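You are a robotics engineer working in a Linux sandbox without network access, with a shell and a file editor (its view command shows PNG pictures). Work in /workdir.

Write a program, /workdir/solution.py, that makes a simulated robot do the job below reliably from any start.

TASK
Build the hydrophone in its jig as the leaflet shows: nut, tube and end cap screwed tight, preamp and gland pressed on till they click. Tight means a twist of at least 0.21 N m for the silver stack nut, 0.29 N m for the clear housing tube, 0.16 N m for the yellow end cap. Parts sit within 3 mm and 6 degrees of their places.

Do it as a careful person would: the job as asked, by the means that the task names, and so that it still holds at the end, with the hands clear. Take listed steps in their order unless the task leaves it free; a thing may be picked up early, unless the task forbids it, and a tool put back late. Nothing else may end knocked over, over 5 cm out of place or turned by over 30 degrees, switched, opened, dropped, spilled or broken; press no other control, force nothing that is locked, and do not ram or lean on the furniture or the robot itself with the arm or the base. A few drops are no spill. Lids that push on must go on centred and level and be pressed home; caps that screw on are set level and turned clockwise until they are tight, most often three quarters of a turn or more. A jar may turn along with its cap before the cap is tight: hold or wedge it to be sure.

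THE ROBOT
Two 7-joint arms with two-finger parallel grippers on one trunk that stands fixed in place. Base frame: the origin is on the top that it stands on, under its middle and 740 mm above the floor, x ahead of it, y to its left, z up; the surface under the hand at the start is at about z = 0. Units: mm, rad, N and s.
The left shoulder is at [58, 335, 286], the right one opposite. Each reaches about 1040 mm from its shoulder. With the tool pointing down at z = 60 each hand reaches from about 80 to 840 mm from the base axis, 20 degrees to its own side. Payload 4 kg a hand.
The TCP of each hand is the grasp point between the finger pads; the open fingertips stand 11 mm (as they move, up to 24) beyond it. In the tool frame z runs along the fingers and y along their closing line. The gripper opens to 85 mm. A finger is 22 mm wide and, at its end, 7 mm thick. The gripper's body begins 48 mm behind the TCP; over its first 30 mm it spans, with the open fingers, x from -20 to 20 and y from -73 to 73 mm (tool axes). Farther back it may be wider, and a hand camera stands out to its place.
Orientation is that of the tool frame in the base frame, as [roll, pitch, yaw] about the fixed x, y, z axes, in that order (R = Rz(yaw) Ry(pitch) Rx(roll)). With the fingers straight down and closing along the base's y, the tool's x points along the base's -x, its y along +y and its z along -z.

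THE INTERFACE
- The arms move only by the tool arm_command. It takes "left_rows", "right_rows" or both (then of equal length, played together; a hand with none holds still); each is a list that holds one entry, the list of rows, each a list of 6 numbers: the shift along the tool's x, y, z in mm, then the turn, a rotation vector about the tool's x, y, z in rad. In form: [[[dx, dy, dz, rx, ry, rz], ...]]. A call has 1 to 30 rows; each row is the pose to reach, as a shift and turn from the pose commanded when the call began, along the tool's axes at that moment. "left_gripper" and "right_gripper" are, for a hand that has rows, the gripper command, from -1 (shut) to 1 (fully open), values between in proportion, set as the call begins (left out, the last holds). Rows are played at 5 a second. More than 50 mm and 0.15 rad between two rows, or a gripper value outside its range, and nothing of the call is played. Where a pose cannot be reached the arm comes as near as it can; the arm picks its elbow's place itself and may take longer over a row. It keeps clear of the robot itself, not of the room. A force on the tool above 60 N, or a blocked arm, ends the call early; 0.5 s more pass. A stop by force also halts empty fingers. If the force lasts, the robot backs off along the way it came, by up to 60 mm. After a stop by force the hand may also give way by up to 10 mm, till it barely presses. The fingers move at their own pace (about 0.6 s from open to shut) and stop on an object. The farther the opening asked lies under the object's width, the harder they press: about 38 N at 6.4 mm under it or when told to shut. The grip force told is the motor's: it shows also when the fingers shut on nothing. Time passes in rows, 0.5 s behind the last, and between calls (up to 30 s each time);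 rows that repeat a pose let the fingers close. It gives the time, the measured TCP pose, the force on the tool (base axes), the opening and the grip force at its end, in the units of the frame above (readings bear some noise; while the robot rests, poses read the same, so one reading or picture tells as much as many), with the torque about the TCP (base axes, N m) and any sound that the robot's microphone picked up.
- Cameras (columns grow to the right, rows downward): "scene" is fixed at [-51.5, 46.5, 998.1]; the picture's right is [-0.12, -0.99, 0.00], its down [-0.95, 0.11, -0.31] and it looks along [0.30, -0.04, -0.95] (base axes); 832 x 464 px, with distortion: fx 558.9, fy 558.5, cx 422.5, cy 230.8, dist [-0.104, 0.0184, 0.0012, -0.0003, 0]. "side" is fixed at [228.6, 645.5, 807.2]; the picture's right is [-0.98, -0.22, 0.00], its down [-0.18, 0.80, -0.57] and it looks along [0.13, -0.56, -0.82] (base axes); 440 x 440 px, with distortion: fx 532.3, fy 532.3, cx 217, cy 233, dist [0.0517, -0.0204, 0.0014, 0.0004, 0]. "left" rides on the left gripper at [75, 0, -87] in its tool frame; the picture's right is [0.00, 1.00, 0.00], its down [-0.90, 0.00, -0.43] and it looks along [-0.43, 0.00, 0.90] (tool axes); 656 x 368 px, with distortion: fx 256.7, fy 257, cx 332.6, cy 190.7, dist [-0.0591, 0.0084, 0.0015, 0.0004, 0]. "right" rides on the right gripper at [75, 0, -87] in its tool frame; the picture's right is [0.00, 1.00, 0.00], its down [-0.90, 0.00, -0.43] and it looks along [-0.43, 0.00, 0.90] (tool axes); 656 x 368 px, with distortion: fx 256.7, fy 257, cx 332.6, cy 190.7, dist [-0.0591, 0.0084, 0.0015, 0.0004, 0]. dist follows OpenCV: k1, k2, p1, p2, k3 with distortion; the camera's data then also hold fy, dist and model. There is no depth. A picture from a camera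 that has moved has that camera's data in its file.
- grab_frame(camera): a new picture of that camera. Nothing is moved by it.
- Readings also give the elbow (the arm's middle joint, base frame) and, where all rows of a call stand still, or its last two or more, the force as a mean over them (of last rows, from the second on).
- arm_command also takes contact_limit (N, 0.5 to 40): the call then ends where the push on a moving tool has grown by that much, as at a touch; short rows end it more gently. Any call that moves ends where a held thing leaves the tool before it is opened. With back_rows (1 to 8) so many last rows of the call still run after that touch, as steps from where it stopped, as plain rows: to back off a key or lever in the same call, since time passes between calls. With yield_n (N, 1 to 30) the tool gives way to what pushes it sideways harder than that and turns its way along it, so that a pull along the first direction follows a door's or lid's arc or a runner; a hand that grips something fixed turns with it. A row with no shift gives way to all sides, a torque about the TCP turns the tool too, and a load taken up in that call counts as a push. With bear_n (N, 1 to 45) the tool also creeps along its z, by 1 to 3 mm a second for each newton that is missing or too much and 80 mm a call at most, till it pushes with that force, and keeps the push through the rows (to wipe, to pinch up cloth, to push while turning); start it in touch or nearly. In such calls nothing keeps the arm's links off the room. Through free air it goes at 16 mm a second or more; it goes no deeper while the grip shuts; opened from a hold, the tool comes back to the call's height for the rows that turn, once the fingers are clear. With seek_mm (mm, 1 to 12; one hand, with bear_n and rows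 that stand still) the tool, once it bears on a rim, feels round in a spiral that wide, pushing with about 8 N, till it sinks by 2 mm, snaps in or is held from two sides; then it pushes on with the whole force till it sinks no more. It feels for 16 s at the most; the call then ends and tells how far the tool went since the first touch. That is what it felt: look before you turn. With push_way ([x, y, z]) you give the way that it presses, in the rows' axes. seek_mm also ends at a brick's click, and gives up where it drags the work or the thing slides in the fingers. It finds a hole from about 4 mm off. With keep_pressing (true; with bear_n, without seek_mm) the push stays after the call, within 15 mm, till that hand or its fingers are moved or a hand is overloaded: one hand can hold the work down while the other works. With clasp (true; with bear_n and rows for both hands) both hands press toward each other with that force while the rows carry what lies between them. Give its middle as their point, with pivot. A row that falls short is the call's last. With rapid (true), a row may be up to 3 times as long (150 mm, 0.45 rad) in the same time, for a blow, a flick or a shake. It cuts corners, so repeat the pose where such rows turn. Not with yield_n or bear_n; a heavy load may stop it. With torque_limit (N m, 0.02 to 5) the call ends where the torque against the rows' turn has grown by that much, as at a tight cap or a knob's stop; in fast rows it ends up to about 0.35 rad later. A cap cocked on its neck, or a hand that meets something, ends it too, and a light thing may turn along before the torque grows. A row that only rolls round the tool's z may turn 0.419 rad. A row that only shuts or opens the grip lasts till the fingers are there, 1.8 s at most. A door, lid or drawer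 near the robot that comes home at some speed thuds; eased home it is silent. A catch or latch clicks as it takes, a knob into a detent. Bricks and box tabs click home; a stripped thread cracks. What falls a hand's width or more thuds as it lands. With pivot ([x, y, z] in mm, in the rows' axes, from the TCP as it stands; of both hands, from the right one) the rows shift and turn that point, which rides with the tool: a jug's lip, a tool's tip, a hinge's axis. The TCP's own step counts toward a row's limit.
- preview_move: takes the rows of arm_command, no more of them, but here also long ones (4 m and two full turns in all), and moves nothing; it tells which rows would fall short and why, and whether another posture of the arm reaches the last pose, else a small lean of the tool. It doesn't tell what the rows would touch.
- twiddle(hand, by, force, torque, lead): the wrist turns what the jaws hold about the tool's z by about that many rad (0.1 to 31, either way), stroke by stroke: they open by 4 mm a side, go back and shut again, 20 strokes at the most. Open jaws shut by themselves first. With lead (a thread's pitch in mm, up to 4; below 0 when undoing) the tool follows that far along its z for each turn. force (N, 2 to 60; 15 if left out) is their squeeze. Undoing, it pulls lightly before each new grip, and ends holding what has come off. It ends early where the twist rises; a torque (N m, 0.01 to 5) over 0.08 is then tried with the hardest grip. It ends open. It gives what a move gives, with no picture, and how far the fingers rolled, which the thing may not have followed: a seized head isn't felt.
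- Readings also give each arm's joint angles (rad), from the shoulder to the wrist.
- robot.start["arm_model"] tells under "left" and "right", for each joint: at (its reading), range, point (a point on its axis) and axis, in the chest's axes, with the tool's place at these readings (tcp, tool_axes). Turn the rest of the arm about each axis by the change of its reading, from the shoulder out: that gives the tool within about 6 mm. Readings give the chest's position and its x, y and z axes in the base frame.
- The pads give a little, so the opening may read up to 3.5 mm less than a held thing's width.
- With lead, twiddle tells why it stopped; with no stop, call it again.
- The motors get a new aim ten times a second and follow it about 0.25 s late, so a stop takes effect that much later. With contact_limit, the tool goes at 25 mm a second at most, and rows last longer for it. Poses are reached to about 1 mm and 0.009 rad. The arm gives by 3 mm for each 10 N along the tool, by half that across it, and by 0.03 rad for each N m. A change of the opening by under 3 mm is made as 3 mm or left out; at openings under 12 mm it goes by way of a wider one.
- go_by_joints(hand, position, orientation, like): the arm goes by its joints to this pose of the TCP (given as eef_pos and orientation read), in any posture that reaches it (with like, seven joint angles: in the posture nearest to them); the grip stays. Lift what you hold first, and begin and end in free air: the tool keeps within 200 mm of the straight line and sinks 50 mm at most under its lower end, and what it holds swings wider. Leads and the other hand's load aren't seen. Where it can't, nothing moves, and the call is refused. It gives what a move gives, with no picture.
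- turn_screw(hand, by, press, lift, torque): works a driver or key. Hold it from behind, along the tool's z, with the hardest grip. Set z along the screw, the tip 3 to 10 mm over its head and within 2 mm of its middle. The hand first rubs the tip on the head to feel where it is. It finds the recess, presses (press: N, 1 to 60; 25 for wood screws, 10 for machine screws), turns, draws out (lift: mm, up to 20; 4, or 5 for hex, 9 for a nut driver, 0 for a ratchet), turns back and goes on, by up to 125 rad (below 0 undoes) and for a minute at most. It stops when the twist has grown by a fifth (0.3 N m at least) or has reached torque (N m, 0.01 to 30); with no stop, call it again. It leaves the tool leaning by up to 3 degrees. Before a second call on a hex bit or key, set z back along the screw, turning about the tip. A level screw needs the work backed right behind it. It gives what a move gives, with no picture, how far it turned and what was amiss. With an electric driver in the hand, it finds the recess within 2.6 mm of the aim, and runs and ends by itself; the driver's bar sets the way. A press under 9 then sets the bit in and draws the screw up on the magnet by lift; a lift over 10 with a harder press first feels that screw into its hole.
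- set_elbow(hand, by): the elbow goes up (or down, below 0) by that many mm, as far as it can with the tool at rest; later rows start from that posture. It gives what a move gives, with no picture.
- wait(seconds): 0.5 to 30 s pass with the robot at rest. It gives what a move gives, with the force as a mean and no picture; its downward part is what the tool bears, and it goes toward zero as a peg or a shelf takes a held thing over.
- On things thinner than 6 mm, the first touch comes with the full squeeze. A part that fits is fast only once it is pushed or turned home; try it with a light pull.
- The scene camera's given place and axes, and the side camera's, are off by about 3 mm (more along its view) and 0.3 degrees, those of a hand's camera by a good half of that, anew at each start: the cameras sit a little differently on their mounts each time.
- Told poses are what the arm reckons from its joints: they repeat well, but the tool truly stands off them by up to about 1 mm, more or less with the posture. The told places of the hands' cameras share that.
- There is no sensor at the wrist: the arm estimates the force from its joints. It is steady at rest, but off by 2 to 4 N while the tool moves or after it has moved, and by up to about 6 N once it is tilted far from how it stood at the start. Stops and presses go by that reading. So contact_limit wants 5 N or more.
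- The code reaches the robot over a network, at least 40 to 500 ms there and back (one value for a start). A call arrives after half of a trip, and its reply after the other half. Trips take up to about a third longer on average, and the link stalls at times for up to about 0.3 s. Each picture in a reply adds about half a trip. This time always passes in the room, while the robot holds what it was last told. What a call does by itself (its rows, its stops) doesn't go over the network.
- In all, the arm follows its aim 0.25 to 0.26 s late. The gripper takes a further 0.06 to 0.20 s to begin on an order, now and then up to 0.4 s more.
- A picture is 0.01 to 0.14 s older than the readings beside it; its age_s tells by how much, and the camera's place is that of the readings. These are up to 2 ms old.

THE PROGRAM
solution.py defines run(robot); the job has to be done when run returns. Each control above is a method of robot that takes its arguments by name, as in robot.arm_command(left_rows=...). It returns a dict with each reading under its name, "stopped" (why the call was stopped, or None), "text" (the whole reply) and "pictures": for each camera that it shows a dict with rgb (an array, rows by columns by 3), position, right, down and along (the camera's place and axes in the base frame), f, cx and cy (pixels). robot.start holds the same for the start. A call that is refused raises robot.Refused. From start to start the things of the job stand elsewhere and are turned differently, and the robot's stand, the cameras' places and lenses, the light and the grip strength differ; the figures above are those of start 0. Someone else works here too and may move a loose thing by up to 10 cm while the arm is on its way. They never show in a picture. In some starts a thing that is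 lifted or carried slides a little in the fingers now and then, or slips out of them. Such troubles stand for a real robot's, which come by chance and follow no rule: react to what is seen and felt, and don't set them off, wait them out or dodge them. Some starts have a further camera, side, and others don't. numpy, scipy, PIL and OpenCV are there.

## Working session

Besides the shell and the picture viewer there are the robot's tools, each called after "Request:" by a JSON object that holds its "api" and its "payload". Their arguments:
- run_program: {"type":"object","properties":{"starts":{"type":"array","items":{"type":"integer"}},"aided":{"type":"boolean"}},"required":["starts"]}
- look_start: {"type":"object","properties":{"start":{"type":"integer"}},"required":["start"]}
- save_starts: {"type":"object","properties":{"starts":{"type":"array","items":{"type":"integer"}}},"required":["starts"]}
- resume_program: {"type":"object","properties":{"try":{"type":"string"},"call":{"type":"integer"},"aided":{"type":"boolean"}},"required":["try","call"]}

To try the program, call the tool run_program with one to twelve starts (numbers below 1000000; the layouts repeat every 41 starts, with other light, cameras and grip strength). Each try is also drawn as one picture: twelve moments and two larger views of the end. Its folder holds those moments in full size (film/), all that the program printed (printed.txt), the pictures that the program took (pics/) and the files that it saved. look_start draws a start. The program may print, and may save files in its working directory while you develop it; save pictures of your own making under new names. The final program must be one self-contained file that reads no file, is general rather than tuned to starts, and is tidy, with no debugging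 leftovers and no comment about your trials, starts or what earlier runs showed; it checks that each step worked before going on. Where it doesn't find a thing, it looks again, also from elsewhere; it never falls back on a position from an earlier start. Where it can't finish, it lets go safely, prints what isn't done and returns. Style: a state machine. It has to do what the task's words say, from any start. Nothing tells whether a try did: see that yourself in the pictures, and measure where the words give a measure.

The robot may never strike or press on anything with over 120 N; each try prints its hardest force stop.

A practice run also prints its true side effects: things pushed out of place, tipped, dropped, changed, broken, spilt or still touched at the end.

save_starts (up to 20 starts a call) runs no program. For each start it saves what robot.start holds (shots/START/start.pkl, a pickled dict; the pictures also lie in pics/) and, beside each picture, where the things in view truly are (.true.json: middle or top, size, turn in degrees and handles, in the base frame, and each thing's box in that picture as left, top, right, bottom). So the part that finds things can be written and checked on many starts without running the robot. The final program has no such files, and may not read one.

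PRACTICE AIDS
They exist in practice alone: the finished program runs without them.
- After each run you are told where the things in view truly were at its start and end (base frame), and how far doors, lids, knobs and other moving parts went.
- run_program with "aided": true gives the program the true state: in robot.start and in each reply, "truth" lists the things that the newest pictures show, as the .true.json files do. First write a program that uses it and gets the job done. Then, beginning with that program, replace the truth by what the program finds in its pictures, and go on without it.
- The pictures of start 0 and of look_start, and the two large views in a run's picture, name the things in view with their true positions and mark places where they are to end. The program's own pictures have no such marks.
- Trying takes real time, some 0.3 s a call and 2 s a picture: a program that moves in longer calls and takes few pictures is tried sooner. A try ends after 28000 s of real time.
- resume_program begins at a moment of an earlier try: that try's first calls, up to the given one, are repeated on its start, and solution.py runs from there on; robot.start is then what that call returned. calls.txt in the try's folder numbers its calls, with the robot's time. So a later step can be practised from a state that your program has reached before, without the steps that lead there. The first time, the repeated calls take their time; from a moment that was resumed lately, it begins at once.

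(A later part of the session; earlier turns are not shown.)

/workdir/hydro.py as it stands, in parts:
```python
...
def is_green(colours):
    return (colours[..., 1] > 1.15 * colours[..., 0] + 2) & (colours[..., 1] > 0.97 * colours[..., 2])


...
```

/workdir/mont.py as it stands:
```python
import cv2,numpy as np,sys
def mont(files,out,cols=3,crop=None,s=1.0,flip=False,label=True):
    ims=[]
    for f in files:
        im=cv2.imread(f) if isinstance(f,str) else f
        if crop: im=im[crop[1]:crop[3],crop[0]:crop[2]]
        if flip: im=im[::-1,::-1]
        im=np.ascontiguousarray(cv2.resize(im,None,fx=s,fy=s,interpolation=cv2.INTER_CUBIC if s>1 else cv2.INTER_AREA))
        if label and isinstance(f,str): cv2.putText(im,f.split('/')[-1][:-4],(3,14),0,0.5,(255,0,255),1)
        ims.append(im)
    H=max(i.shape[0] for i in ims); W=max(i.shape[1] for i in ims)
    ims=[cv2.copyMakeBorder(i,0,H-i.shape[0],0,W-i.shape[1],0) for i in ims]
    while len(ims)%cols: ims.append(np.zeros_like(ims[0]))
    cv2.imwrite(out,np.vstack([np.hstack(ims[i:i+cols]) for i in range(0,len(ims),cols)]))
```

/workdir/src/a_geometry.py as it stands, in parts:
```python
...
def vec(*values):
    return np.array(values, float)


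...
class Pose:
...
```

Request:
{"api": "run_program", "payload": {"starts": [123,124,125,126,127,128,129,130,131,132], "aided": false}}

```text
start 123: the program ran to its end; ended at 1533 s after 614 calls; force stops 0; side effects: none; picture: runs/041_start123/film.png
truly, at the start (base frame, mm): red seal ring middle [395.0, 180.0, 20.0], turned -88.0 degrees; blue insulating sleeve middle [230.0, 405.0, 23.0], turned -38.0 degrees; cream piezo ring middle [310.0, 230.0, 21.0], turned -94.0 degrees; copper contact ring middle [235.0, -45.0, 20.0], turned -85.0 degrees; cream piezo ring middle [310.0, 300.0, 21.0], turned -89.0 degrees; copper contact ring middle [235.0, -115.0, 20.0], turned -89.0 degrees; cream piezo ring middle [235.0, 230.0, 21.0], turned -89.0 degrees; copper contact ring middle [310.0, -45.0, 20.0], turned -90.0 degrees; cream piezo ring middle [235.0, 300.0, 21.0], turned -94.0 degrees; brass tail weight middle [290.0, -311.0, 7.0], turned 78.0 degrees; silver stack nut middle [175.0, -140.0, 16.0], turned 60.0 degrees; green preamp can middle [170.0, -245.0, 16.0], turned -24.0 degrees; clear housing tube middle [470.0, 244.0, 35.0], turned -25.0 degrees; yellow end cap middle [401.0, -152.0, 20.0], turned -137.0 degrees; black cable gland middle [363.0, 105.0, 18.0], turned -179.0 degrees; hydrophone leaflet middle [589.0, 47.0, 133.0], turned -90.0 degrees
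truly, at the end (base frame, mm): red seal ring middle [306.0, 61.0, 21.0], turned -88.0 degrees; blue insulating sleeve middle [305.0, 61.0, 57.0], turned -69.0 degrees; cream piezo ring middle [305.0, 61.0, 38.0], turned -128.0 degrees; copper contact ring middle [306.0, 60.0, 57.0], turned -86.0 degrees; cream piezo ring middle [306.0, 61.0, 63.0], turned -152.0 degrees; copper contact ring middle [306.0, 61.0, 70.0], turned -93.0 degrees; cream piezo ring middle [305.0, 60.0, 51.0], turned -92.0 degrees; copper contact ring middle [305.0, 60.0, 44.0], turned -91.0 degrees; cream piezo ring middle [305.0, 61.0, 76.0], turned -98.0 degrees; brass tail weight middle [305.0, 60.0, 87.0], turned 73.0 degrees; silver stack nut middle [305.0, 60.0, 101.0], turned 178.0 degrees; green preamp can middle [305.0, 60.0, 118.0], turned 123.0 degrees; clear housing tube middle [305.0, 60.0, 80.0], turned -136.0 degrees; yellow end cap middle [305.0, 60.0, 136.0], turned -107.0 degrees; black cable gland middle [305.0, 60.0, 157.0], turned -41.0 degrees
LOOK: the sleeve is not where it was seen
PICK: the cable gland has moved
The hydrophone is built.

start 124: the program ran to its end; ended at 1476 s after 629 calls; force stops 0; side effects: none; picture: runs/041_start124/film.png
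truly, at the start (base frame, mm): red seal ring middle [395.0, 80.0, 20.0], turned -88.0 degrees; blue insulating sleeve middle [255.0, 82.0, 32.0], turned -92.0 degrees; cream piezo ring middle [310.0, 130.0, 21.0], turned -94.0 degrees; copper contact ring middle [235.0, -145.0, 20.0], turned -85.0 degrees; cream piezo ring middle [310.0, 200.0, 21.0], turned -89.0 degrees; copper contact ring middle [235.0, -215.0, 20.0], turned -89.0 degrees; cream piezo ring middle [235.0, 130.0, 21.0], turned -89.0 degrees; copper contact ring middle [310.0, -145.0, 20.0], turned -90.0 degrees; cream piezo ring middle [235.0, 200.0, 21.0], turned -94.0 degrees; brass tail weight middle [310.0, -215.0, 16.0], turned -92.0 degrees; silver stack nut middle [166.0, -241.0, 16.0], turned -60.0 degrees; green preamp can middle [200.0, -293.0, 18.0], turned 91.0 degrees; clear housing tube middle [484.0, 192.0, 33.0], turned -76.0 degrees; yellow end cap middle [370.0, -317.0, 19.0], turned 98.0 degrees; black cable gland middle [427.0, -187.0, 18.0], turned -138.0 degrees; hydrophone leaflet middle [593.0, -60.0, 133.0], turned -92.0 degrees
truly, at the end (base frame, mm): red seal ring middle [304.0, -40.0, 21.0], turned -101.0 degrees; blue insulating sleeve middle [305.0, -40.0, 57.0], turned -98.0 degrees; cream piezo ring middle [305.0, -40.0, 38.0], turned -88.0 degrees; copper contact ring middle [306.0, -40.0, 57.0], turned -86.0 degrees; cream piezo ring middle [306.0, -41.0, 63.0], turned -91.0 degrees; copper contact ring middle [306.0, -41.0, 70.0], turned -92.0 degrees; cream piezo ring middle [306.0, -40.0, 51.0], turned -104.0 degrees; copper contact ring middle [306.0, -40.0, 44.0], turned -73.0 degrees; cream piezo ring middle [305.0, -41.0, 76.0], turned -97.0 degrees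; brass tail weight middle [305.0, -41.0, 87.0], turned -102.0 degrees; silver stack nut middle [305.0, -40.0, 101.0], turned 169.0 degrees; green preamp can middle [305.0, -40.0, 118.0], turned -133.0 degrees; clear housing tube middle [305.0, -40.0, 80.0], turned 180.0 degrees; yellow end cap middle [305.0, -40.0, 136.0], turned 125.0 degrees; black cable gland middle [305.0, -40.0, 157.0], turned -86.0 degrees; hydrophone leaflet middle [593.0, -60.0, 133.0], turned -92.0 degrees
PICK: the hand met something on its way to the seal ring
PICK: stopped in row 5 (right hand): the held thing left the tool; the commanded pose is now the measured one
PICK: the fingers did not get the tail weight
LOOK: the tail weight is not where it was seen
The hydrophone is built.

start 125: the program ran to its end; ended at 1248 s after 534 calls; force stops 0; side effects: none; picture: runs/041_start125/film.png
truly, at the start (base frame, mm): red seal ring middle [445.0, 130.0, 20.0], turned -88.0 degrees; blue insulating sleeve middle [319.0, 339.0, 23.0], turned -160.0 degrees; cream piezo ring middle [360.0, 180.0, 21.0], turned -94.0 degrees; copper contact ring middle [285.0, -95.0, 20.0], turned -85.0 degrees; cream piezo ring middle [360.0, 250.0, 21.0], turned -89.0 degrees; copper contact ring middle [285.0, -165.0, 20.0], turned -89.0 degrees; cream piezo ring middle [285.0, 180.0, 21.0], turned -89.0 degrees; copper contact ring middle [360.0, -95.0, 20.0], turned -90.0 degrees; cream piezo ring middle [285.0, 250.0, 21.0], turned -94.0 degrees; brass tail weight middle [360.0, -225.0, 16.0], turned 31.0 degrees; silver stack nut middle [147.0, -221.0, 7.0], turned -43.0 degrees; green preamp can middle [293.0, -287.0, 18.0], turned -76.0 degrees; clear housing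 tube middle [457.0, 317.0, 35.0], turned 57.0 degrees; yellow end cap middle [450.0, -110.0, 19.0], turned -86.0 degrees; black cable gland middle [431.0, -266.0, 19.0], turned 137.0 degrees; hydrophone leaflet middle [645.0, -15.0, 133.0], turned -90.0 degrees
truly, at the end (base frame, mm): red seal ring middle [355.0, 11.0, 21.0], turned -90.0 degrees; blue insulating sleeve middle [355.0, 10.0, 57.0], turned 151.0 degrees; cream piezo ring middle [355.0, 10.0, 38.0], turned -89.0 degrees; copper contact ring middle [355.0, 10.0, 57.0], turned -75.0 degrees; cream piezo ring middle [355.0, 10.0, 63.0], turned -107.0 degrees; copper contact ring middle [354.0, 9.0, 70.0], turned -78.0 degrees; cream piezo ring middle [355.0, 9.0, 51.0], turned -106.0 degrees; copper contact ring middle [355.0, 9.0, 44.0], turned -75.0 degrees; cream piezo ring middle [355.0, 10.0, 76.0], turned -99.0 degrees; brass tail weight middle [355.0, 10.0, 87.0], turned 27.0 degrees; silver stack nut middle [355.0, 10.0, 101.0], turned 172.0 degrees; green preamp can middle [355.0, 10.0, 118.0], turned -76.0 degrees; clear housing tube middle [355.0, 10.0, 80.0], turned -80.0 degrees; yellow end cap middle [355.0, 10.0, 136.0], turned -56.0 degrees; black cable gland middle [355.0, 10.0, 157.0], turned -131.0 degrees
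The hydrophone is built.

start 126: the program ran to its end; ended at 1298 s after 548 calls; force stops 0; side effects: none; picture: runs/041_start126/film.png
truly, at the start (base frame, mm): red seal ring middle [395.0, 80.0, 20.0], turned -88.0 degrees; blue insulating sleeve middle [168.0, 185.0, 32.0], turned 143.0 degrees; cream piezo ring middle [310.0, 130.0, 21.0], turned -94.0 degrees; copper contact ring middle [235.0, -145.0, 20.0], turned -85.0 degrees; cream piezo ring middle [310.0, 200.0, 21.0], turned -89.0 degrees; copper contact ring middle [235.0, -215.0, 20.0], turned -89.0 degrees; cream piezo ring middle [235.0, 130.0, 21.0], turned -89.0 degrees; copper contact ring middle [310.0, -145.0, 20.0], turned -90.0 degrees; cream piezo ring middle [235.0, 200.0, 21.0], turned -94.0 degrees; brass tail weight middle [272.0, -302.0, 16.0], turned -117.0 degrees; silver stack nut middle [184.0, -254.0, 16.0], turned 86.0 degrees; green preamp can middle [323.0, -402.0, 9.0], turned 94.0 degrees; clear housing tube middle [373.0, 290.0, 32.0], turned 62.0 degrees; yellow end cap middle [425.0, -82.0, 19.0], turned 16.0 degrees; black cable gland middle [424.0, -185.0, 19.0], turned 56.0 degrees; hydrophone leaflet middle [588.0, -13.0, 133.0], turned -89.0 degrees
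truly, at the end (base frame, mm): red seal ring middle [305.0, -41.0, 21.0], turned -86.0 degrees; cream piezo ring middle [306.0, -40.0, 38.0], turned -102.0 degrees; copper contact ring middle [305.0, -40.0, 57.0], turned -85.0 degrees; cream piezo ring middle [305.0, -40.0, 64.0], turned -107.0 degrees; copper contact ring middle [306.0, -40.0, 70.0], turned -92.0 degrees; cream piezo ring middle [305.0, -41.0, 51.0], turned -107.0 degrees; copper contact ring middle [306.0, -40.0, 44.0], turned -75.0 degrees; cream piezo ring middle [306.0, -40.0, 76.0], turned -95.0 degrees; brass tail weight middle [306.0, -40.0, 87.0], turned -122.0 degrees; silver stack nut middle [305.0, -40.0, 101.0], turned -101.0 degrees; green preamp can middle [305.0, -40.0, 118.0], turned 33.0 degrees; clear housing tube middle [305.0, -40.0, 80.0], turned 29.0 degrees; yellow end cap middle [305.0, -40.0, 136.0], turned 16.0 degrees; black cable gland middle [305.0, -40.0, 157.0], turned -141.0 degrees
The hydrophone is built.

start 127: the program ran to its end; ended at 1538 s after 555 calls; force stops 0; side effects: none; picture: runs/041_start127/film.png
truly, at the start (base frame, mm): red seal ring middle [445.0, 130.0, 20.0], turned -88.0 degrees; blue insulating sleeve middle [268.0, 296.0, 32.0], turned -56.0 degrees; cream piezo ring middle [360.0, 180.0, 21.0], turned -94.0 degrees; copper contact ring middle [285.0, -95.0, 20.0], turned -85.0 degrees; cream piezo ring middle [360.0, 250.0, 21.0], turned -89.0 degrees; copper contact ring middle [285.0, -165.0, 20.0], turned -89.0 degrees; cream piezo ring middle [285.0, 180.0, 21.0], turned -89.0 degrees; copper contact ring middle [360.0, -95.0, 20.0], turned -90.0 degrees; cream piezo ring middle [285.0, 250.0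, 21.0], turned -94.0 degrees; brass tail weight middle [323.0, -344.0, 7.0], turned 13.0 degrees; silver stack nut middle [89.0, -179.0, 7.0], turned -103.0 degrees; green preamp can middle [202.0, -311.0, 9.0], turned -18.0 degrees; clear housing tube middle [412.0, 339.0, 27.0], turned -176.0 degrees; yellow end cap middle [450.0, -110.0, 19.0], turned -85.0 degrees; black cable gland middle [409.0, -51.0, 19.0], turned -16.0 degrees; hydrophone leaflet middle [630.0, 24.0, 133.0], turned -89.0 degrees
truly, at the end (base frame, mm): red seal ring middle [355.0, 9.0, 21.0], turned -86.0 degrees; blue insulating sleeve middle [355.0, 10.0, 57.0], turned -56.0 degrees; cream piezo ring middle [355.0, 10.0, 38.0], turned -120.0 degrees; copper contact ring middle [356.0, 10.0, 57.0], turned -76.0 degrees; cream piezo ring middle [356.0, 10.0, 63.0], turned -107.0 degrees; copper contact ring middle [355.0, 9.0, 70.0], turned -78.0 degrees; cream piezo ring middle [355.0, 10.0, 51.0], turned -106.0 degrees; copper contact ring middle [356.0, 10.0, 44.0], turned -76.0 degrees; cream piezo ring middle [355.0, 10.0, 76.0], turned -99.0 degrees; brass tail weight middle [355.0, 10.0, 87.0], turned 8.0 degrees; silver stack nut middle [355.0, 10.0, 101.0], turned 17.0 degrees; green preamp can middle [355.0, 10.0, 118.0], turned 118.0 degrees; clear housing tube middle [355.0, 10.0, 80.0], turned 60.0 degrees; yellow end cap middle [355.0, 10.0, 136.0], turned -70.0 degrees; black cable gland middle [355.0, 10.0, 157.0], turned -171.0 degrees
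The hydrophone is built.

start 128: the program ran to its end; ended at 1903 s after 992 calls; force stops 0; side effects: none; picture: runs/041_start128/film.png
truly, at the start (base frame, mm): red seal ring middle [445.0, 80.0, 20.0], turned -88.0 degrees; blue insulating sleeve middle [397.0, 312.0, 23.0], turned -127.0 degrees; cream piezo ring middle [360.0, 130.0, 21.0], turned -94.0 degrees; copper contact ring middle [285.0, -145.0, 20.0], turned -85.0 degrees; cream piezo ring middle [360.0, 200.0, 21.0], turned -89.0 degrees; copper contact ring middle [285.0, -215.0, 20.0], turned -89.0 degrees; cream piezo ring middle [285.0, 130.0, 21.0], turned -89.0 degrees; copper contact ring middle [360.0, -145.0, 20.0], turned -90.0 degrees; cream piezo ring middle [285.0, 200.0, 21.0], turned -94.0 degrees; brass tail weight middle [373.0, -229.0, 16.0], turned 142.0 degrees; silver stack nut middle [226.0, -237.0, 16.0], turned 4.0 degrees; green preamp can middle [362.0, -337.0, 18.0], turned 120.0 degrees; clear housing tube middle [484.0, 176.0, 35.0], turned -113.0 degrees; yellow end cap middle [478.0, -328.0, 19.0], turned -104.0 degrees; black cable gland middle [419.0, -147.0, 18.0], turned -140.0 degrees; hydrophone foot middle [355.0, -40.0, 66.0], turned -90.0 degrees
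truly, at the end (base frame, mm): red seal ring middle [355.0, -40.0, 21.0], turned -90.0 degrees; cream piezo ring middle [354.0, -40.0, 38.0], turned -89.0 degrees; copper contact ring middle [355.0, -41.0, 57.0], turned -90.0 degrees; cream piezo ring middle [355.0, -41.0, 63.0], turned -121.0 degrees; copper contact ring middle [354.0, -41.0, 70.0], turned -91.0 degrees; cream piezo ring middle [355.0, -40.0, 51.0], turned -105.0 degrees; copper contact ring middle [354.0, -40.0, 44.0], turned -89.0 degrees; cream piezo ring middle [354.0, -40.0, 76.0], turned -127.0 degrees; brass tail weight middle [354.0, -40.0, 87.0], turned 152.0 degrees; silver stack nut middle [355.0, -40.0, 101.0], turned 105.0 degrees; green preamp can middle [355.0, -40.0, 118.0], turned 141.0 degrees; clear housing tube middle [355.0, -40.0, 80.0], turned 22.0 degrees; yellow end cap middle [478.0, -328.0, 19.0], turned -104.0 degrees; black cable gland middle [418.0, -147.0, 19.0], turned -140.0 degrees
CHECK: the housing tube is not on the work
LOOK: the housing tube is not where it was seen
LOOK: the housing tube is not where it was seen
SEARCH: the housing tube is nowhere to be seen
LOOK: the housing tube is not where it was seen
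LOOK: the housing tube is not where it was seen
LOOK: the housing tube is not where it was seen
LOOK: the housing tube is not where it was seen
LOOK: the housing tube is not where it was seen
SEARCH: the housing tube is nowhere to be seen
SEARCH: the housing tube is nowhere to be seen
LOOK: the housing tube is not where it was seen
LOOK: the housing tube is not where it was seen
LOOK: the housing tube is not where it was seen
Not done: housing tube, end cap, cable gland.

start 129: the program ran to its end; ended at 1452 s after 603 calls; force stops 0; side effects: none; picture: runs/041_start129/film.png
truly, at the start (base frame, mm): red seal ring middle [445.0, 130.0, 20.0], turned -88.0 degrees; blue insulating sleeve middle [391.0, 340.0, 23.0], turned -60.0 degrees; cream piezo ring middle [360.0, 180.0, 21.0], turned -94.0 degrees; copper contact ring middle [285.0, -95.0, 20.0], turned -85.0 degrees; cream piezo ring middle [360.0, 250.0, 21.0], turned -89.0 degrees; copper contact ring middle [285.0, -165.0, 20.0], turned -89.0 degrees; cream piezo ring middle [285.0, 180.0, 21.0], turned -89.0 degrees; copper contact ring middle [360.0, -95.0, 20.0], turned -90.0 degrees; cream piezo ring middle [285.0, 250.0, 21.0], turned -94.0 degrees; brass tail weight middle [219.0, -202.0, 16.0], turned 130.0 degrees; silver stack nut middle [361.0, -201.0, 16.0], turned 115.0 degrees; green preamp can middle [216.0, -324.0, 9.0], turned 115.0 degrees; clear housing tube middle [445.0, -6.0, 36.0], turned 77.0 degrees; yellow end cap middle [468.0, -339.0, 10.0], turned -96.0 degrees; black cable gland middle [421.0, 68.0, 19.0], turned -144.0 degrees; hydrophone leaflet middle [635.0, -9.0, 133.0], turned -88.0 degrees
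truly, at the end (base frame, mm): red seal ring middle [355.0, 11.0, 21.0], turned -86.0 degrees; blue insulating sleeve middle [355.0, 10.0, 57.0], turned -88.0 degrees; cream piezo ring middle [354.0, 11.0, 38.0], turned -106.0 degrees; copper contact ring middle [355.0, 10.0, 57.0], turned -108.0 degrees; cream piezo ring middle [355.0, 11.0, 63.0], turned -86.0 degrees; copper contact ring middle [355.0, 9.0, 70.0], turned -78.0 degrees; cream piezo ring middle [355.0, 10.0, 51.0], turned -105.0 degrees; copper contact ring middle [355.0, 11.0, 44.0], turned -75.0 degrees; cream piezo ring middle [356.0, 10.0, 76.0], turned -98.0 degrees; brass tail weight middle [355.0, 10.0, 87.0], turned 126.0 degrees; silver stack nut middle [355.0, 10.0, 101.0], turned -97.0 degrees; green preamp can middle [355.0, 10.0, 118.0], turned 10.0 degrees; clear housing tube middle [355.0, 10.0, 80.0], turned -87.0 degrees; yellow end cap middle [355.0, 10.0, 136.0], turned -65.0 degrees; black cable gland middle [355.0, 10.0, 157.0], turned 131.0 degrees
FIT: stopped in row 4 (right hand): the held thing left the tool; the commanded pose is now the measured one
LOWER: the cable gland does not go on
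The hydrophone is built.

start 130: the program ran to its end; ended at 1378 s after 525 calls; force stops 0; side effects: none; picture: runs/041_start130/film.png
truly, at the start (base frame, mm): red seal ring middle [395.0, 180.0, 20.0], turned -88.0 degrees; blue insulating sleeve middle [277.0, 184.0, 32.0], turned 87.0 degrees; cream piezo ring middle [310.0, 230.0, 21.0], turned -94.0 degrees; copper contact ring middle [235.0, -45.0, 20.0], turned -85.0 degrees; cream piezo ring middle [310.0, 300.0, 21.0], turned -89.0 degrees; copper contact ring middle [235.0, -115.0, 20.0], turned -89.0 degrees; cream piezo ring middle [235.0, 230.0, 21.0], turned -89.0 degrees; copper contact ring middle [310.0, -45.0, 20.0], turned -90.0 degrees; cream piezo ring middle [235.0, 300.0, 21.0], turned -94.0 degrees; brass tail weight middle [338.0, -308.0, 7.0], turned 127.0 degrees; silver stack nut middle [195.0, -213.0, 16.0], turned -50.0 degrees; green preamp can middle [92.0, -171.0, 9.0], turned 161.0 degrees; clear housing tube middle [439.0, 336.0, 36.0], turned 32.0 degrees; yellow end cap middle [402.0, 99.0, 19.0], turned 80.0 degrees; black cable gland middle [427.0, -203.0, 19.0], turned 139.0 degrees; hydrophone leaflet middle [585.0, 60.0, 133.0], turned -90.0 degrees
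truly, at the end (base frame, mm): red seal ring middle [305.0, 60.0, 21.0], turned 125.0 degrees; blue insulating sleeve middle [305.0, 60.0, 57.0], turned 81.0 degrees; cream piezo ring middle [306.0, 60.0, 38.0], turned -127.0 degrees; copper contact ring middle [306.0, 60.0, 57.0], turned -86.0 degrees; cream piezo ring middle [306.0, 60.0, 63.0], turned -152.0 degrees; copper contact ring middle [305.0, 59.0, 70.0], turned -92.0 degrees; cream piezo ring middle [305.0, 60.0, 51.0], turned -90.0 degrees; copper contact ring middle [305.0, 60.0, 44.0], turned -95.0 degrees; cream piezo ring middle [305.0, 61.0, 76.0], turned -97.0 degrees; brass tail weight middle [305.0, 60.0, 87.0], turned 123.0 degrees; silver stack nut middle [305.0, 60.0, 101.0], turned 67.0 degrees; green preamp can middle [305.0, 60.0, 118.0], turned 161.0 degrees; clear housing tube middle [305.0, 60.0, 80.0], turned -62.0 degrees; yellow end cap middle [305.0, 60.0, 136.0], turned 81.0 degrees; black cable gland middle [305.0, 60.0, 157.0], turned -149.0 degrees; hydrophone leaflet middle [585.0, 60.0, 133.0], turned -90.0 degrees
The hydrophone is built.

start 131: the program ran to its end; ended at 1304 s after 545 calls; force stops 0; side effects: none; picture: runs/041_start131/film.png
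truly, at the start (base frame, mm): red seal ring middle [395.0, 30.0, 20.0], turned -88.0 degrees; blue insulating sleeve middle [348.0, -23.0, 32.0], turned 173.0 degrees; cream piezo ring middle [310.0, 80.0, 21.0], turned -94.0 degrees; copper contact ring middle [235.0, -195.0, 20.0], turned -85.0 degrees; cream piezo ring middle [310.0, 150.0, 21.0], turned -89.0 degrees; copper contact ring middle [235.0, -265.0, 20.0], turned -89.0 degrees; cream piezo ring middle [235.0, 80.0, 21.0], turned -89.0 degrees; copper contact ring middle [310.0, -195.0, 20.0], turned -90.0 degrees; cream piezo ring middle [235.0, 150.0, 21.0], turned -94.0 degrees; brass tail weight middle [252.0, -347.0, 16.0], turned 168.0 degrees; silver stack nut middle [288.0, -452.0, 7.0], turned -173.0 degrees; green preamp can middle [195.0, -319.0, 18.0], turned 14.0 degrees; clear housing tube middle [367.0, 240.0, 32.0], turned 91.0 degrees; yellow end cap middle [400.0, -132.0, 19.0], turned -114.0 degrees; black cable gland middle [397.0, -406.0, 9.0], turned -92.0 degrees; hydrophone leaflet middle [592.0, -87.0, 133.0], turned -92.0 degrees
truly, at the end (base frame, mm): red seal ring middle [306.0, -89.0, 21.0], turned -89.0 degrees; blue insulating sleeve middle [306.0, -90.0, 57.0], turned 170.0 degrees; cream piezo ring middle [305.0, -90.0, 38.0], turned -98.0 degrees; copper contact ring middle [306.0, -90.0, 57.0], turned -90.0 degrees; cream piezo ring middle [305.0, -90.0, 63.0], turned -93.0 degrees; copper contact ring middle [306.0, -90.0, 70.0], turned -93.0 degrees; cream piezo ring middle [306.0, -90.0, 51.0], turned -91.0 degrees; copper contact ring middle [306.0, -90.0, 44.0], turned -76.0 degrees; cream piezo ring middle [306.0, -90.0, 76.0], turned -112.0 degrees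; brass tail weight middle [305.0, -90.0, 87.0], turned 161.0 degrees; silver stack nut middle [305.0, -90.0, 101.0], turned -116.0 degrees; green preamp can middle [305.0, -90.0, 118.0], turned -31.0 degrees; clear housing tube middle [305.0, -90.0, 80.0], turned -18.0 degrees; yellow end cap middle [305.0, -90.0, 136.0], turned -113.0 degrees; black cable gland middle [305.0, -90.0, 157.0], turned -139.0 degrees; hydrophone leaflet middle [592.0, -87.0, 133.0], turned -92.0 degrees
The hydrophone is built.

start 132: the program ran to its end; ended at 1345 s after 553 calls; force stops 0; side effects: none; picture: runs/041_start132/film.png
truly, at the start (base frame, mm): red seal ring middle [395.0, 130.0, 20.0], turned -88.0 degrees; blue insulating sleeve middle [297.0, 77.0, 32.0], turned 17.0 degrees; cream piezo ring middle [310.0, 180.0, 21.0], turned -94.0 degrees; copper contact ring middle [235.0, -95.0, 20.0], turned -85.0 degrees; cream piezo ring middle [310.0, 250.0, 21.0], turned -89.0 degrees; copper contact ring middle [235.0, -165.0, 20.0], turned -89.0 degrees; cream piezo ring middle [235.0, 180.0, 21.0], turned -89.0 degrees; copper contact ring middle [310.0, -95.0, 20.0], turned -90.0 degrees; cream piezo ring middle [235.0, 250.0, 21.0], turned -94.0 degrees; brass tail weight middle [336.0, -202.0, 16.0], turned -56.0 degrees; silver stack nut middle [168.0, -266.0, 16.0], turned 139.0 degrees; green preamp can middle [254.0, -361.0, 9.0], turned 47.0 degrees; clear housing tube middle [389.0, 314.0, 35.0], turned 130.0 degrees; yellow end cap middle [407.0, -23.0, 19.0], turned 119.0 degrees; black cable gland middle [434.0, -233.0, 18.0], turned -89.0 degrees; hydrophone leaflet middle [585.0, -8.0, 133.0], turned -89.0 degrees
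truly, at the end (base frame, mm): red seal ring middle [306.0, 9.0, 21.0], turned -87.0 degrees; blue insulating sleeve middle [306.0, 10.0, 57.0], turned 11.0 degrees; cream piezo ring middle [306.0, 10.0, 38.0], turned -97.0 degrees; copper contact ring middle [306.0, 10.0, 57.0], turned -91.0 degrees; cream piezo ring middle [305.0, 11.0, 63.0], turned -138.0 degrees; copper contact ring middle [306.0, 10.0, 70.0], turned -92.0 degrees; cream piezo ring middle [306.0, 10.0, 51.0], turned -91.0 degrees; copper contact ring middle [306.0, 10.0, 44.0], turned -76.0 degrees; cream piezo ring middle [306.0, 10.0, 76.0], turned -98.0 degrees; brass tail weight middle [306.0, 10.0, 87.0], turned -61.0 degrees; silver stack nut middle [305.0, 10.0, 101.0], turned 51.0 degrees; green preamp can middle [305.0, 10.0, 118.0], turned 121.0 degrees; clear housing tube middle [305.0, 10.0, 80.0], turned -75.0 degrees; yellow end cap middle [305.0, 10.0, 136.0], turned 134.0 degrees; black cable gland middle [305.0, 10.0, 157.0], turned -84.0 degrees
The hydrophone is built.
```

```bash
cd /workdir && grep -n twiddle runs/041_start128/calls.txt | tail -8; ls runs/041_start128 runs/041_start128/pics | tr '\n' ' ' | cut -c1-2500; n=$(grep twiddle runs/041_start128/calls.txt | tail -1 | cut -d' ' -f1); sed -n "$((n-14)),$((n+22))p" runs/041_start128/calls.txt | tr '\n' ';'
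```

```text
370:370 724.1 s twiddle
372:372 759.6 s twiddle
374:374 786.7 s twiddle
376:376 799.6 s twiddle
433:433 919.3 s twiddle
435:435 965.1 s twiddle
437:437 983.2 s twiddle
439:439 995.8 s twiddle
runs/041_start128: calls.txt film film.png pics printed.txt solution.py  runs/041_start128/pics: 000_left.json 000_left.png 000_right.json 000_right.png 000_scene.json 000_scene.png 000_side.json 000_side.png 005_scene.json 005_scene.png 006_scene.json 006_scene.png 007_scene.json 007_scene.png 010_left.json 010_left.png 014_left.json 014_left.png 017_left.json 017_left.png 022_left.json 022_left.png 026_left.json 026_left.png 029_left.json 029_left.png 036_right.json 036_right.png 040_right.json 040_right.png 043_right.json 043_right.png 048_right.json 048_right.png 052_right.json 052_right.png 055_right.json 055_right.png 059_right.json 059_right.png 063_right.json 063_right.png 067_right.json 067_right.png 077_right.json 077_right.png 087_right.json 087_right.png 090_right.json 090_right.png 097_left.json 097_left.png 1004_left.json 1004_left.png 1007_left.json 1007_left.png 1010_left.json 1010_left.png 1015_right.json 1015_right.png 1019_right.json 1019_right.png 101_left.json 101_left.png 1025_right.json 1025_right.png 1029_right.json 1029_right.png 1033_right.json 1033_right.png 1036_right.json 1036_right.png 1039_right.json 1039_right.png 1043_right.json 1043_right.png 1046_right.json 1046_right.png 107_left.json 107_left.png 115_left.json 115_left.png 124_left.json 124_left.png 128_left.json 128_left.png 131_left.json 131_left.png 135_left.json 135_left.png 143_left.json 143_left.png 152_left.json 152_left.png 155_left.json 155_left.png 158_left.json 158_left.png 162_left.json 162_left.png 170_left.json 170_left.png 179_left.json 179_left.png 184_right.json 184_right.png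 188_right.json 188_right.png 192_right.json 192_right.png 199_right.json 199_right.png 208_right.json 208_right.png 214_left.json 214_left.png 217_left.json 217_left.png 221_left.json 221_left.png 228_left.json 228_left.png 237_left.json 237_left.png 242_right.json 242_right.png 245_right.json 245_right.png 250_right.json 250_right.png 257_right.json 257_right.png 266_right.json 266_right.png 271_left.json 271_left.png 274_left.json 274_left.png 278_left.json 278_left.png 286_left.json 286_left.png 295_left.json 295_left.png 298_left.json 298_left.png 301_left.json 301_left.png 305_left.json 305_left.png 312_left.json 312_left.png 321_left.json 321_left.png 324_left.json 324_left.png 327_left.json 327_left.png 331_left.json 331_left.png 339_left.json 339_left.png 347_left.json 347_left.png 352_right.json 352_right.png 355_right.json 355_right.png 359_right.json 359_right.png 367_ri
425 862.8 s preview_move;426 867.4 s arm_command;427 867.4 s grab_frame;428 869.8 s arm_command;429 876.4 s arm_command;430 882.8 s arm_command;431 884.2 s arm_command;432 885.1 s arm_command;433 919.3 s twiddle;434 921.0 s arm_command;435 965.1 s twiddle;436 966.4 s arm_command;437 983.2 s twiddle;438 984.2 s arm_command;439 995.8 s twiddle;440 997.0 s arm_command;441 998.4 s arm_command;442 998.6 s preview_move;443 1001.1 s arm_command;444 1001.2 s grab_frame;445 1001.9 s preview_move;446 1004.9 s arm_command;447 1005.0 s grab_frame;448 1005.6 s preview_move;449 1008.7 s arm_command;450 1008.8 s grab_frame;451 1009.3 s preview_move;452 1015.1 s arm_command;453 1015.1 s grab_frame;454 1016.8 s grab_frame;455 1019.3 s preview_move;456 1022.2 s arm_command;457 1022.3 s grab_frame;458 1024.2 s preview_move;459 1026.8 s arm_command;460 1026.9 s grab_frame;461 1028.7 s preview_move;
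```

```bash
cd /workdir && ls runs/041_start128/pics | grep png | grep -E '^(4[4-9]|5[0-1])[0-9]_' | tr '\n' ' '; python - <<'E'
from mont import mont
import glob,re
f=sorted([x for x in glob.glob('runs/041_start128/pics/*.png') if 455<=int(x.split('/')[-1].split('_')[0])<=500],key=lambda x:int(x.split('/')[-1].split('_')[0]))
mont(f[:8],'v/a.png',cols=2)
E
```

```text
445_right.png 455_right.png 458_right.png 461_right.png 465_right.png 472_right.png 491_right.png 494_right.png 497_right.png 500_scene.png 501_side.png 504_right.png 507_right.png 512_left.png 517_right.png 
```

View /workdir/v/a.png

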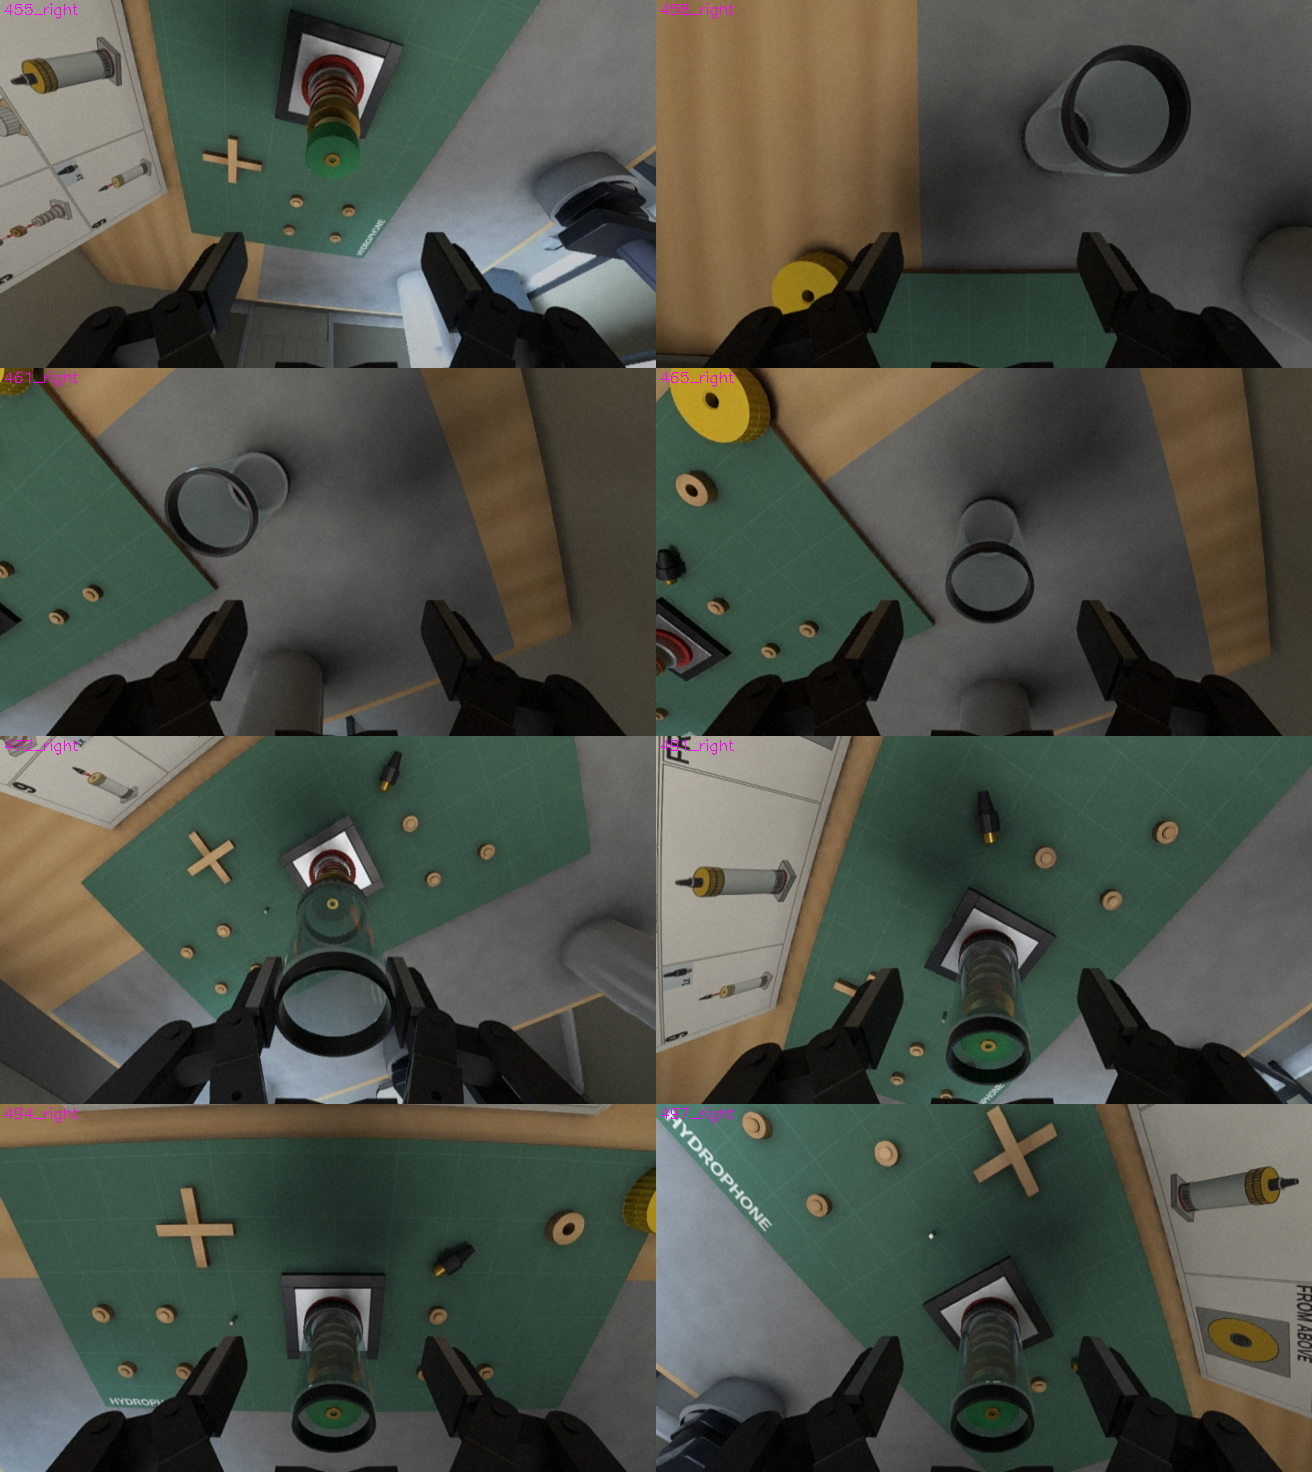

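```bash
cd /workdir && export OMP_NUM_THREADS=1 && cat t/onwork.py | head -40; cat > t/bright.py <<'E'
import glob,json,re
from harness import *
def load(j):
    pic=json.load(open(j)); pic['rgb']=np.ascontiguousarray(cv2.imread(j[:-5]+'.png')[...,::-1])
    return pic,Pose(vec(*pic["position"]), np.column_stack([pic[w] for w in ("right","down","along")]))
for d in sorted(glob.glob('runs/04[1]_*')+glob.glob('runs/03[2-7]_*')):
    fs=sorted(glob.glob(d+'/pics/*.json'),key=lambda x:int(x.split('/')[-1].split('_')[0]))
    if len(fs)<30: continue
    out={}
    for cam in('scene','side','left','right'):
        g=[]
        for j in [f for f in fs if cam in f.split('/')[-1]][1:40:4]:
            rgb=cv2.imread(j[:-5]+'.png')[::4,::4,::-1].astype(float); m=is_green(rgb)
            if m.mean()>.08: g.append(np.median(rgb[m][:,1]))
        out[cam]=(int(min(g)),int(np.median(g)),int(max(g))) if g else None
    print(d[5:],*out.values())
E
python - < t/bright.py
```

```text
from harness import *; import glob
from multiprocessing import Pool
def one(run):
    out=[]; tot=Counter()
    for head,body in records(run,'find_on_work'):
        if head['done']>8 or 'stress' in open(f'runs/{run}/printed.txt').readline(): continue
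        view,done,rod=body(); kind=STEPS[done].kind
        T=[t for t in head['truth'] if kind_of(t) is kind and np.linalg.norm(vec(*t['centre'][:2])-rod[:2])<22 and t['centre'][2]>STEPS[done].home-3]
        p=find_on_work(view,done,rod); t=max(T,key=lambda t:t['centre'][2]) if T else None
        tilt=min(t['tilt'],180-t['tilt']) if t else 0
        ok=(p is None and t is None) or (p is not None and t is not None and np.linalg.norm(p.at-t['centre'])<3 and abs(math.degrees(p.tilt)-tilt)<5)
        tot[('askew' if tilt>5 else 'level',ok)]+=1
        if not ok: out.append(f"{run} {head['n']} {kind.name} true {t and (t['centre'],t['tilt'])} got {p and (p.at.round(1),round(math.degrees(p.tilt)))}")
    return out,tot
runs=sorted(r.split('/')[-2] for r in glob.glob('/workdir/runs/03[126]_*/calls.pkl'))
T=Counter()
with Pool(2) as P:
    for o,t in P.map(one,runs):
        T+=t
        for l in o: print(l)
print(T)
032_start41 (98, 99, 99) (119, 119, 119) (76, 112, 129) (90, 108, 122)
032_start43 None (106, 106, 106) (108, 132, 158) (118, 125, 156)
032_start47 None (93, 93, 93) (104, 112, 149) (89, 113, 159)
032_start54 (98, 99, 101) None (95, 115, 135) (76, 103, 112)
032_start55 None (80, 80, 80) (104, 119, 132) (83, 97, 119)
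032_start56 (99, 100, 101) None (99, 112, 144) (88, 102, 116)
032_start57 (127, 128, 130) (120, 120, 120) (137, 143, 163) (112, 122, 138)
032_start58 None None (104, 115, 124) (109, 120, 131)
032_start59 (105, 105, 106) (108, 108, 108) (105, 116, 129) (90, 98, 107)
032_start60 None (111, 111, 111) (105, 124, 141) (110, 119, 152)
033_start82 (93, 94, 95) None (103, 117, 125) (93, 111, 121)
033_start83 (116, 119, 122) (91, 91, 91) (114, 133, 168) (94, 122, 135)
033_start84 None (107, 108, 110) (101, 119, 137) (97, 114, 133)
033_start85 (104, 104, 104) None (122, 134, 146) (91, 106, 117)
033_start86 None (109, 109, 109) (120, 131, 141) (98, 113, 130)
033_start87 (113, 113, 113) (118, 118, 118) (100, 112, 117) (95, 112, 119)
033_start88 None (107, 107, 107) (111, 119, 145) (88, 101, 118)
033_start89 None None (91, 101, 122) (102, 107, 115)
033_start90 (97, 99, 104) (68, 68, 68) (90, 98, 116) (69, 87, 107)
033_start91 None None (91, 101, 119) (95, 102, 113)
033_start92 (125, 130, 135) None (129, 147, 161) (113, 123, 157)
033_start95 None (107, 107, 108) (101, 101, 102) (98, 109, 123)
034_start20 (112, 112, 112) None (114, 124, 135) (87, 117, 131)
034_start21 None (132, 132, 132) (120, 142, 162) (103, 119, 152)
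034_start22 None None (96, 114, 139) (107, 123, 132)
034_start23 None (142, 142, 142) (118, 144, 166) (126, 139, 141)
034_start24 (97, 97, 97) None (111, 124, 152) (90, 102, 114)
034_start25 (109, 109, 109) None (89, 116, 132) (92, 106, 146)
034_start26 (105, 105, 105) None (102, 111, 130) (92, 112, 136)
034_start27 (74, 74, 74) None (99, 112, 126) (88, 99, 115)
034_start28 None None (102, 109, 128) (92, 102, 134)
034_start29 None None (143, 158, 166) (102, 111, 124)
036_start100 None None (103, 112, 137) (110, 122, 128)
036_start101 None None (92, 105, 121) (84, 103, 120)
036_start102 None None (96, 117, 135) (93, 111, 122)
036_start103 (109, 109, 119) None (91, 108, 114) (83, 100, 111)
036_start104 (95, 99, 103) (110, 110, 110) (113, 130, 154) (116, 134, 161)
036_start105 None (116, 116, 116) (97, 108, 108) (111, 140, 150)
036_start96 (119, 119, 119) None (114, 117, 131) (100, 109, 119)
036_start97 (123, 123, 124) (100, 100, 100) (112, 119, 134) (100, 110, 113)
036_start98 (134, 134, 134) None (95, 126, 142) (119, 141, 161)
036_start99 None None (98, 123, 156) (109, 117, 138)
037_start100 None None (102, 120, 137) (109, 120, 140)
037_start105 None (116, 116, 116) (97, 102, 112) (103, 140, 140)
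037_start106 (112, 112, 112) None (100, 112, 132) (87, 103, 130)
037_start107 (119, 119, 119) None (115, 122, 142) (93, 108, 113)
037_start96 (119, 119, 119) None (109, 117, 131) (97, 107, 121)
037_start99 None None (93, 125, 143) (104, 123, 161)
041_start123 (114, 114, 114) None (98, 115, 134) (94, 100, 112)
041_start124 (115, 115, 115) None (85, 116, 141) (81, 114, 136)
041_start125 (101, 101, 101) None (83, 117, 130) (83, 122, 144)
041_start126 (124, 124, 124) None (110, 117, 122) (82, 116, 161)
041_start127 None None (110, 129, 139) (118, 131, 155)
041_start128 (87, 88, 100) (86, 86, 87) (118, 128, 139) (64, 79, 87)
041_start129 (106, 106, 106) None (95, 109, 125) (91, 110, 128)
041_start130 (91, 91, 91) None (97, 103, 115) (95, 105, 112)
041_start131 (98, 98, 98) None (105, 122, 132) (130, 146, 154)
041_start132 None None (107, 122, 139) (89, 110, 130)
```

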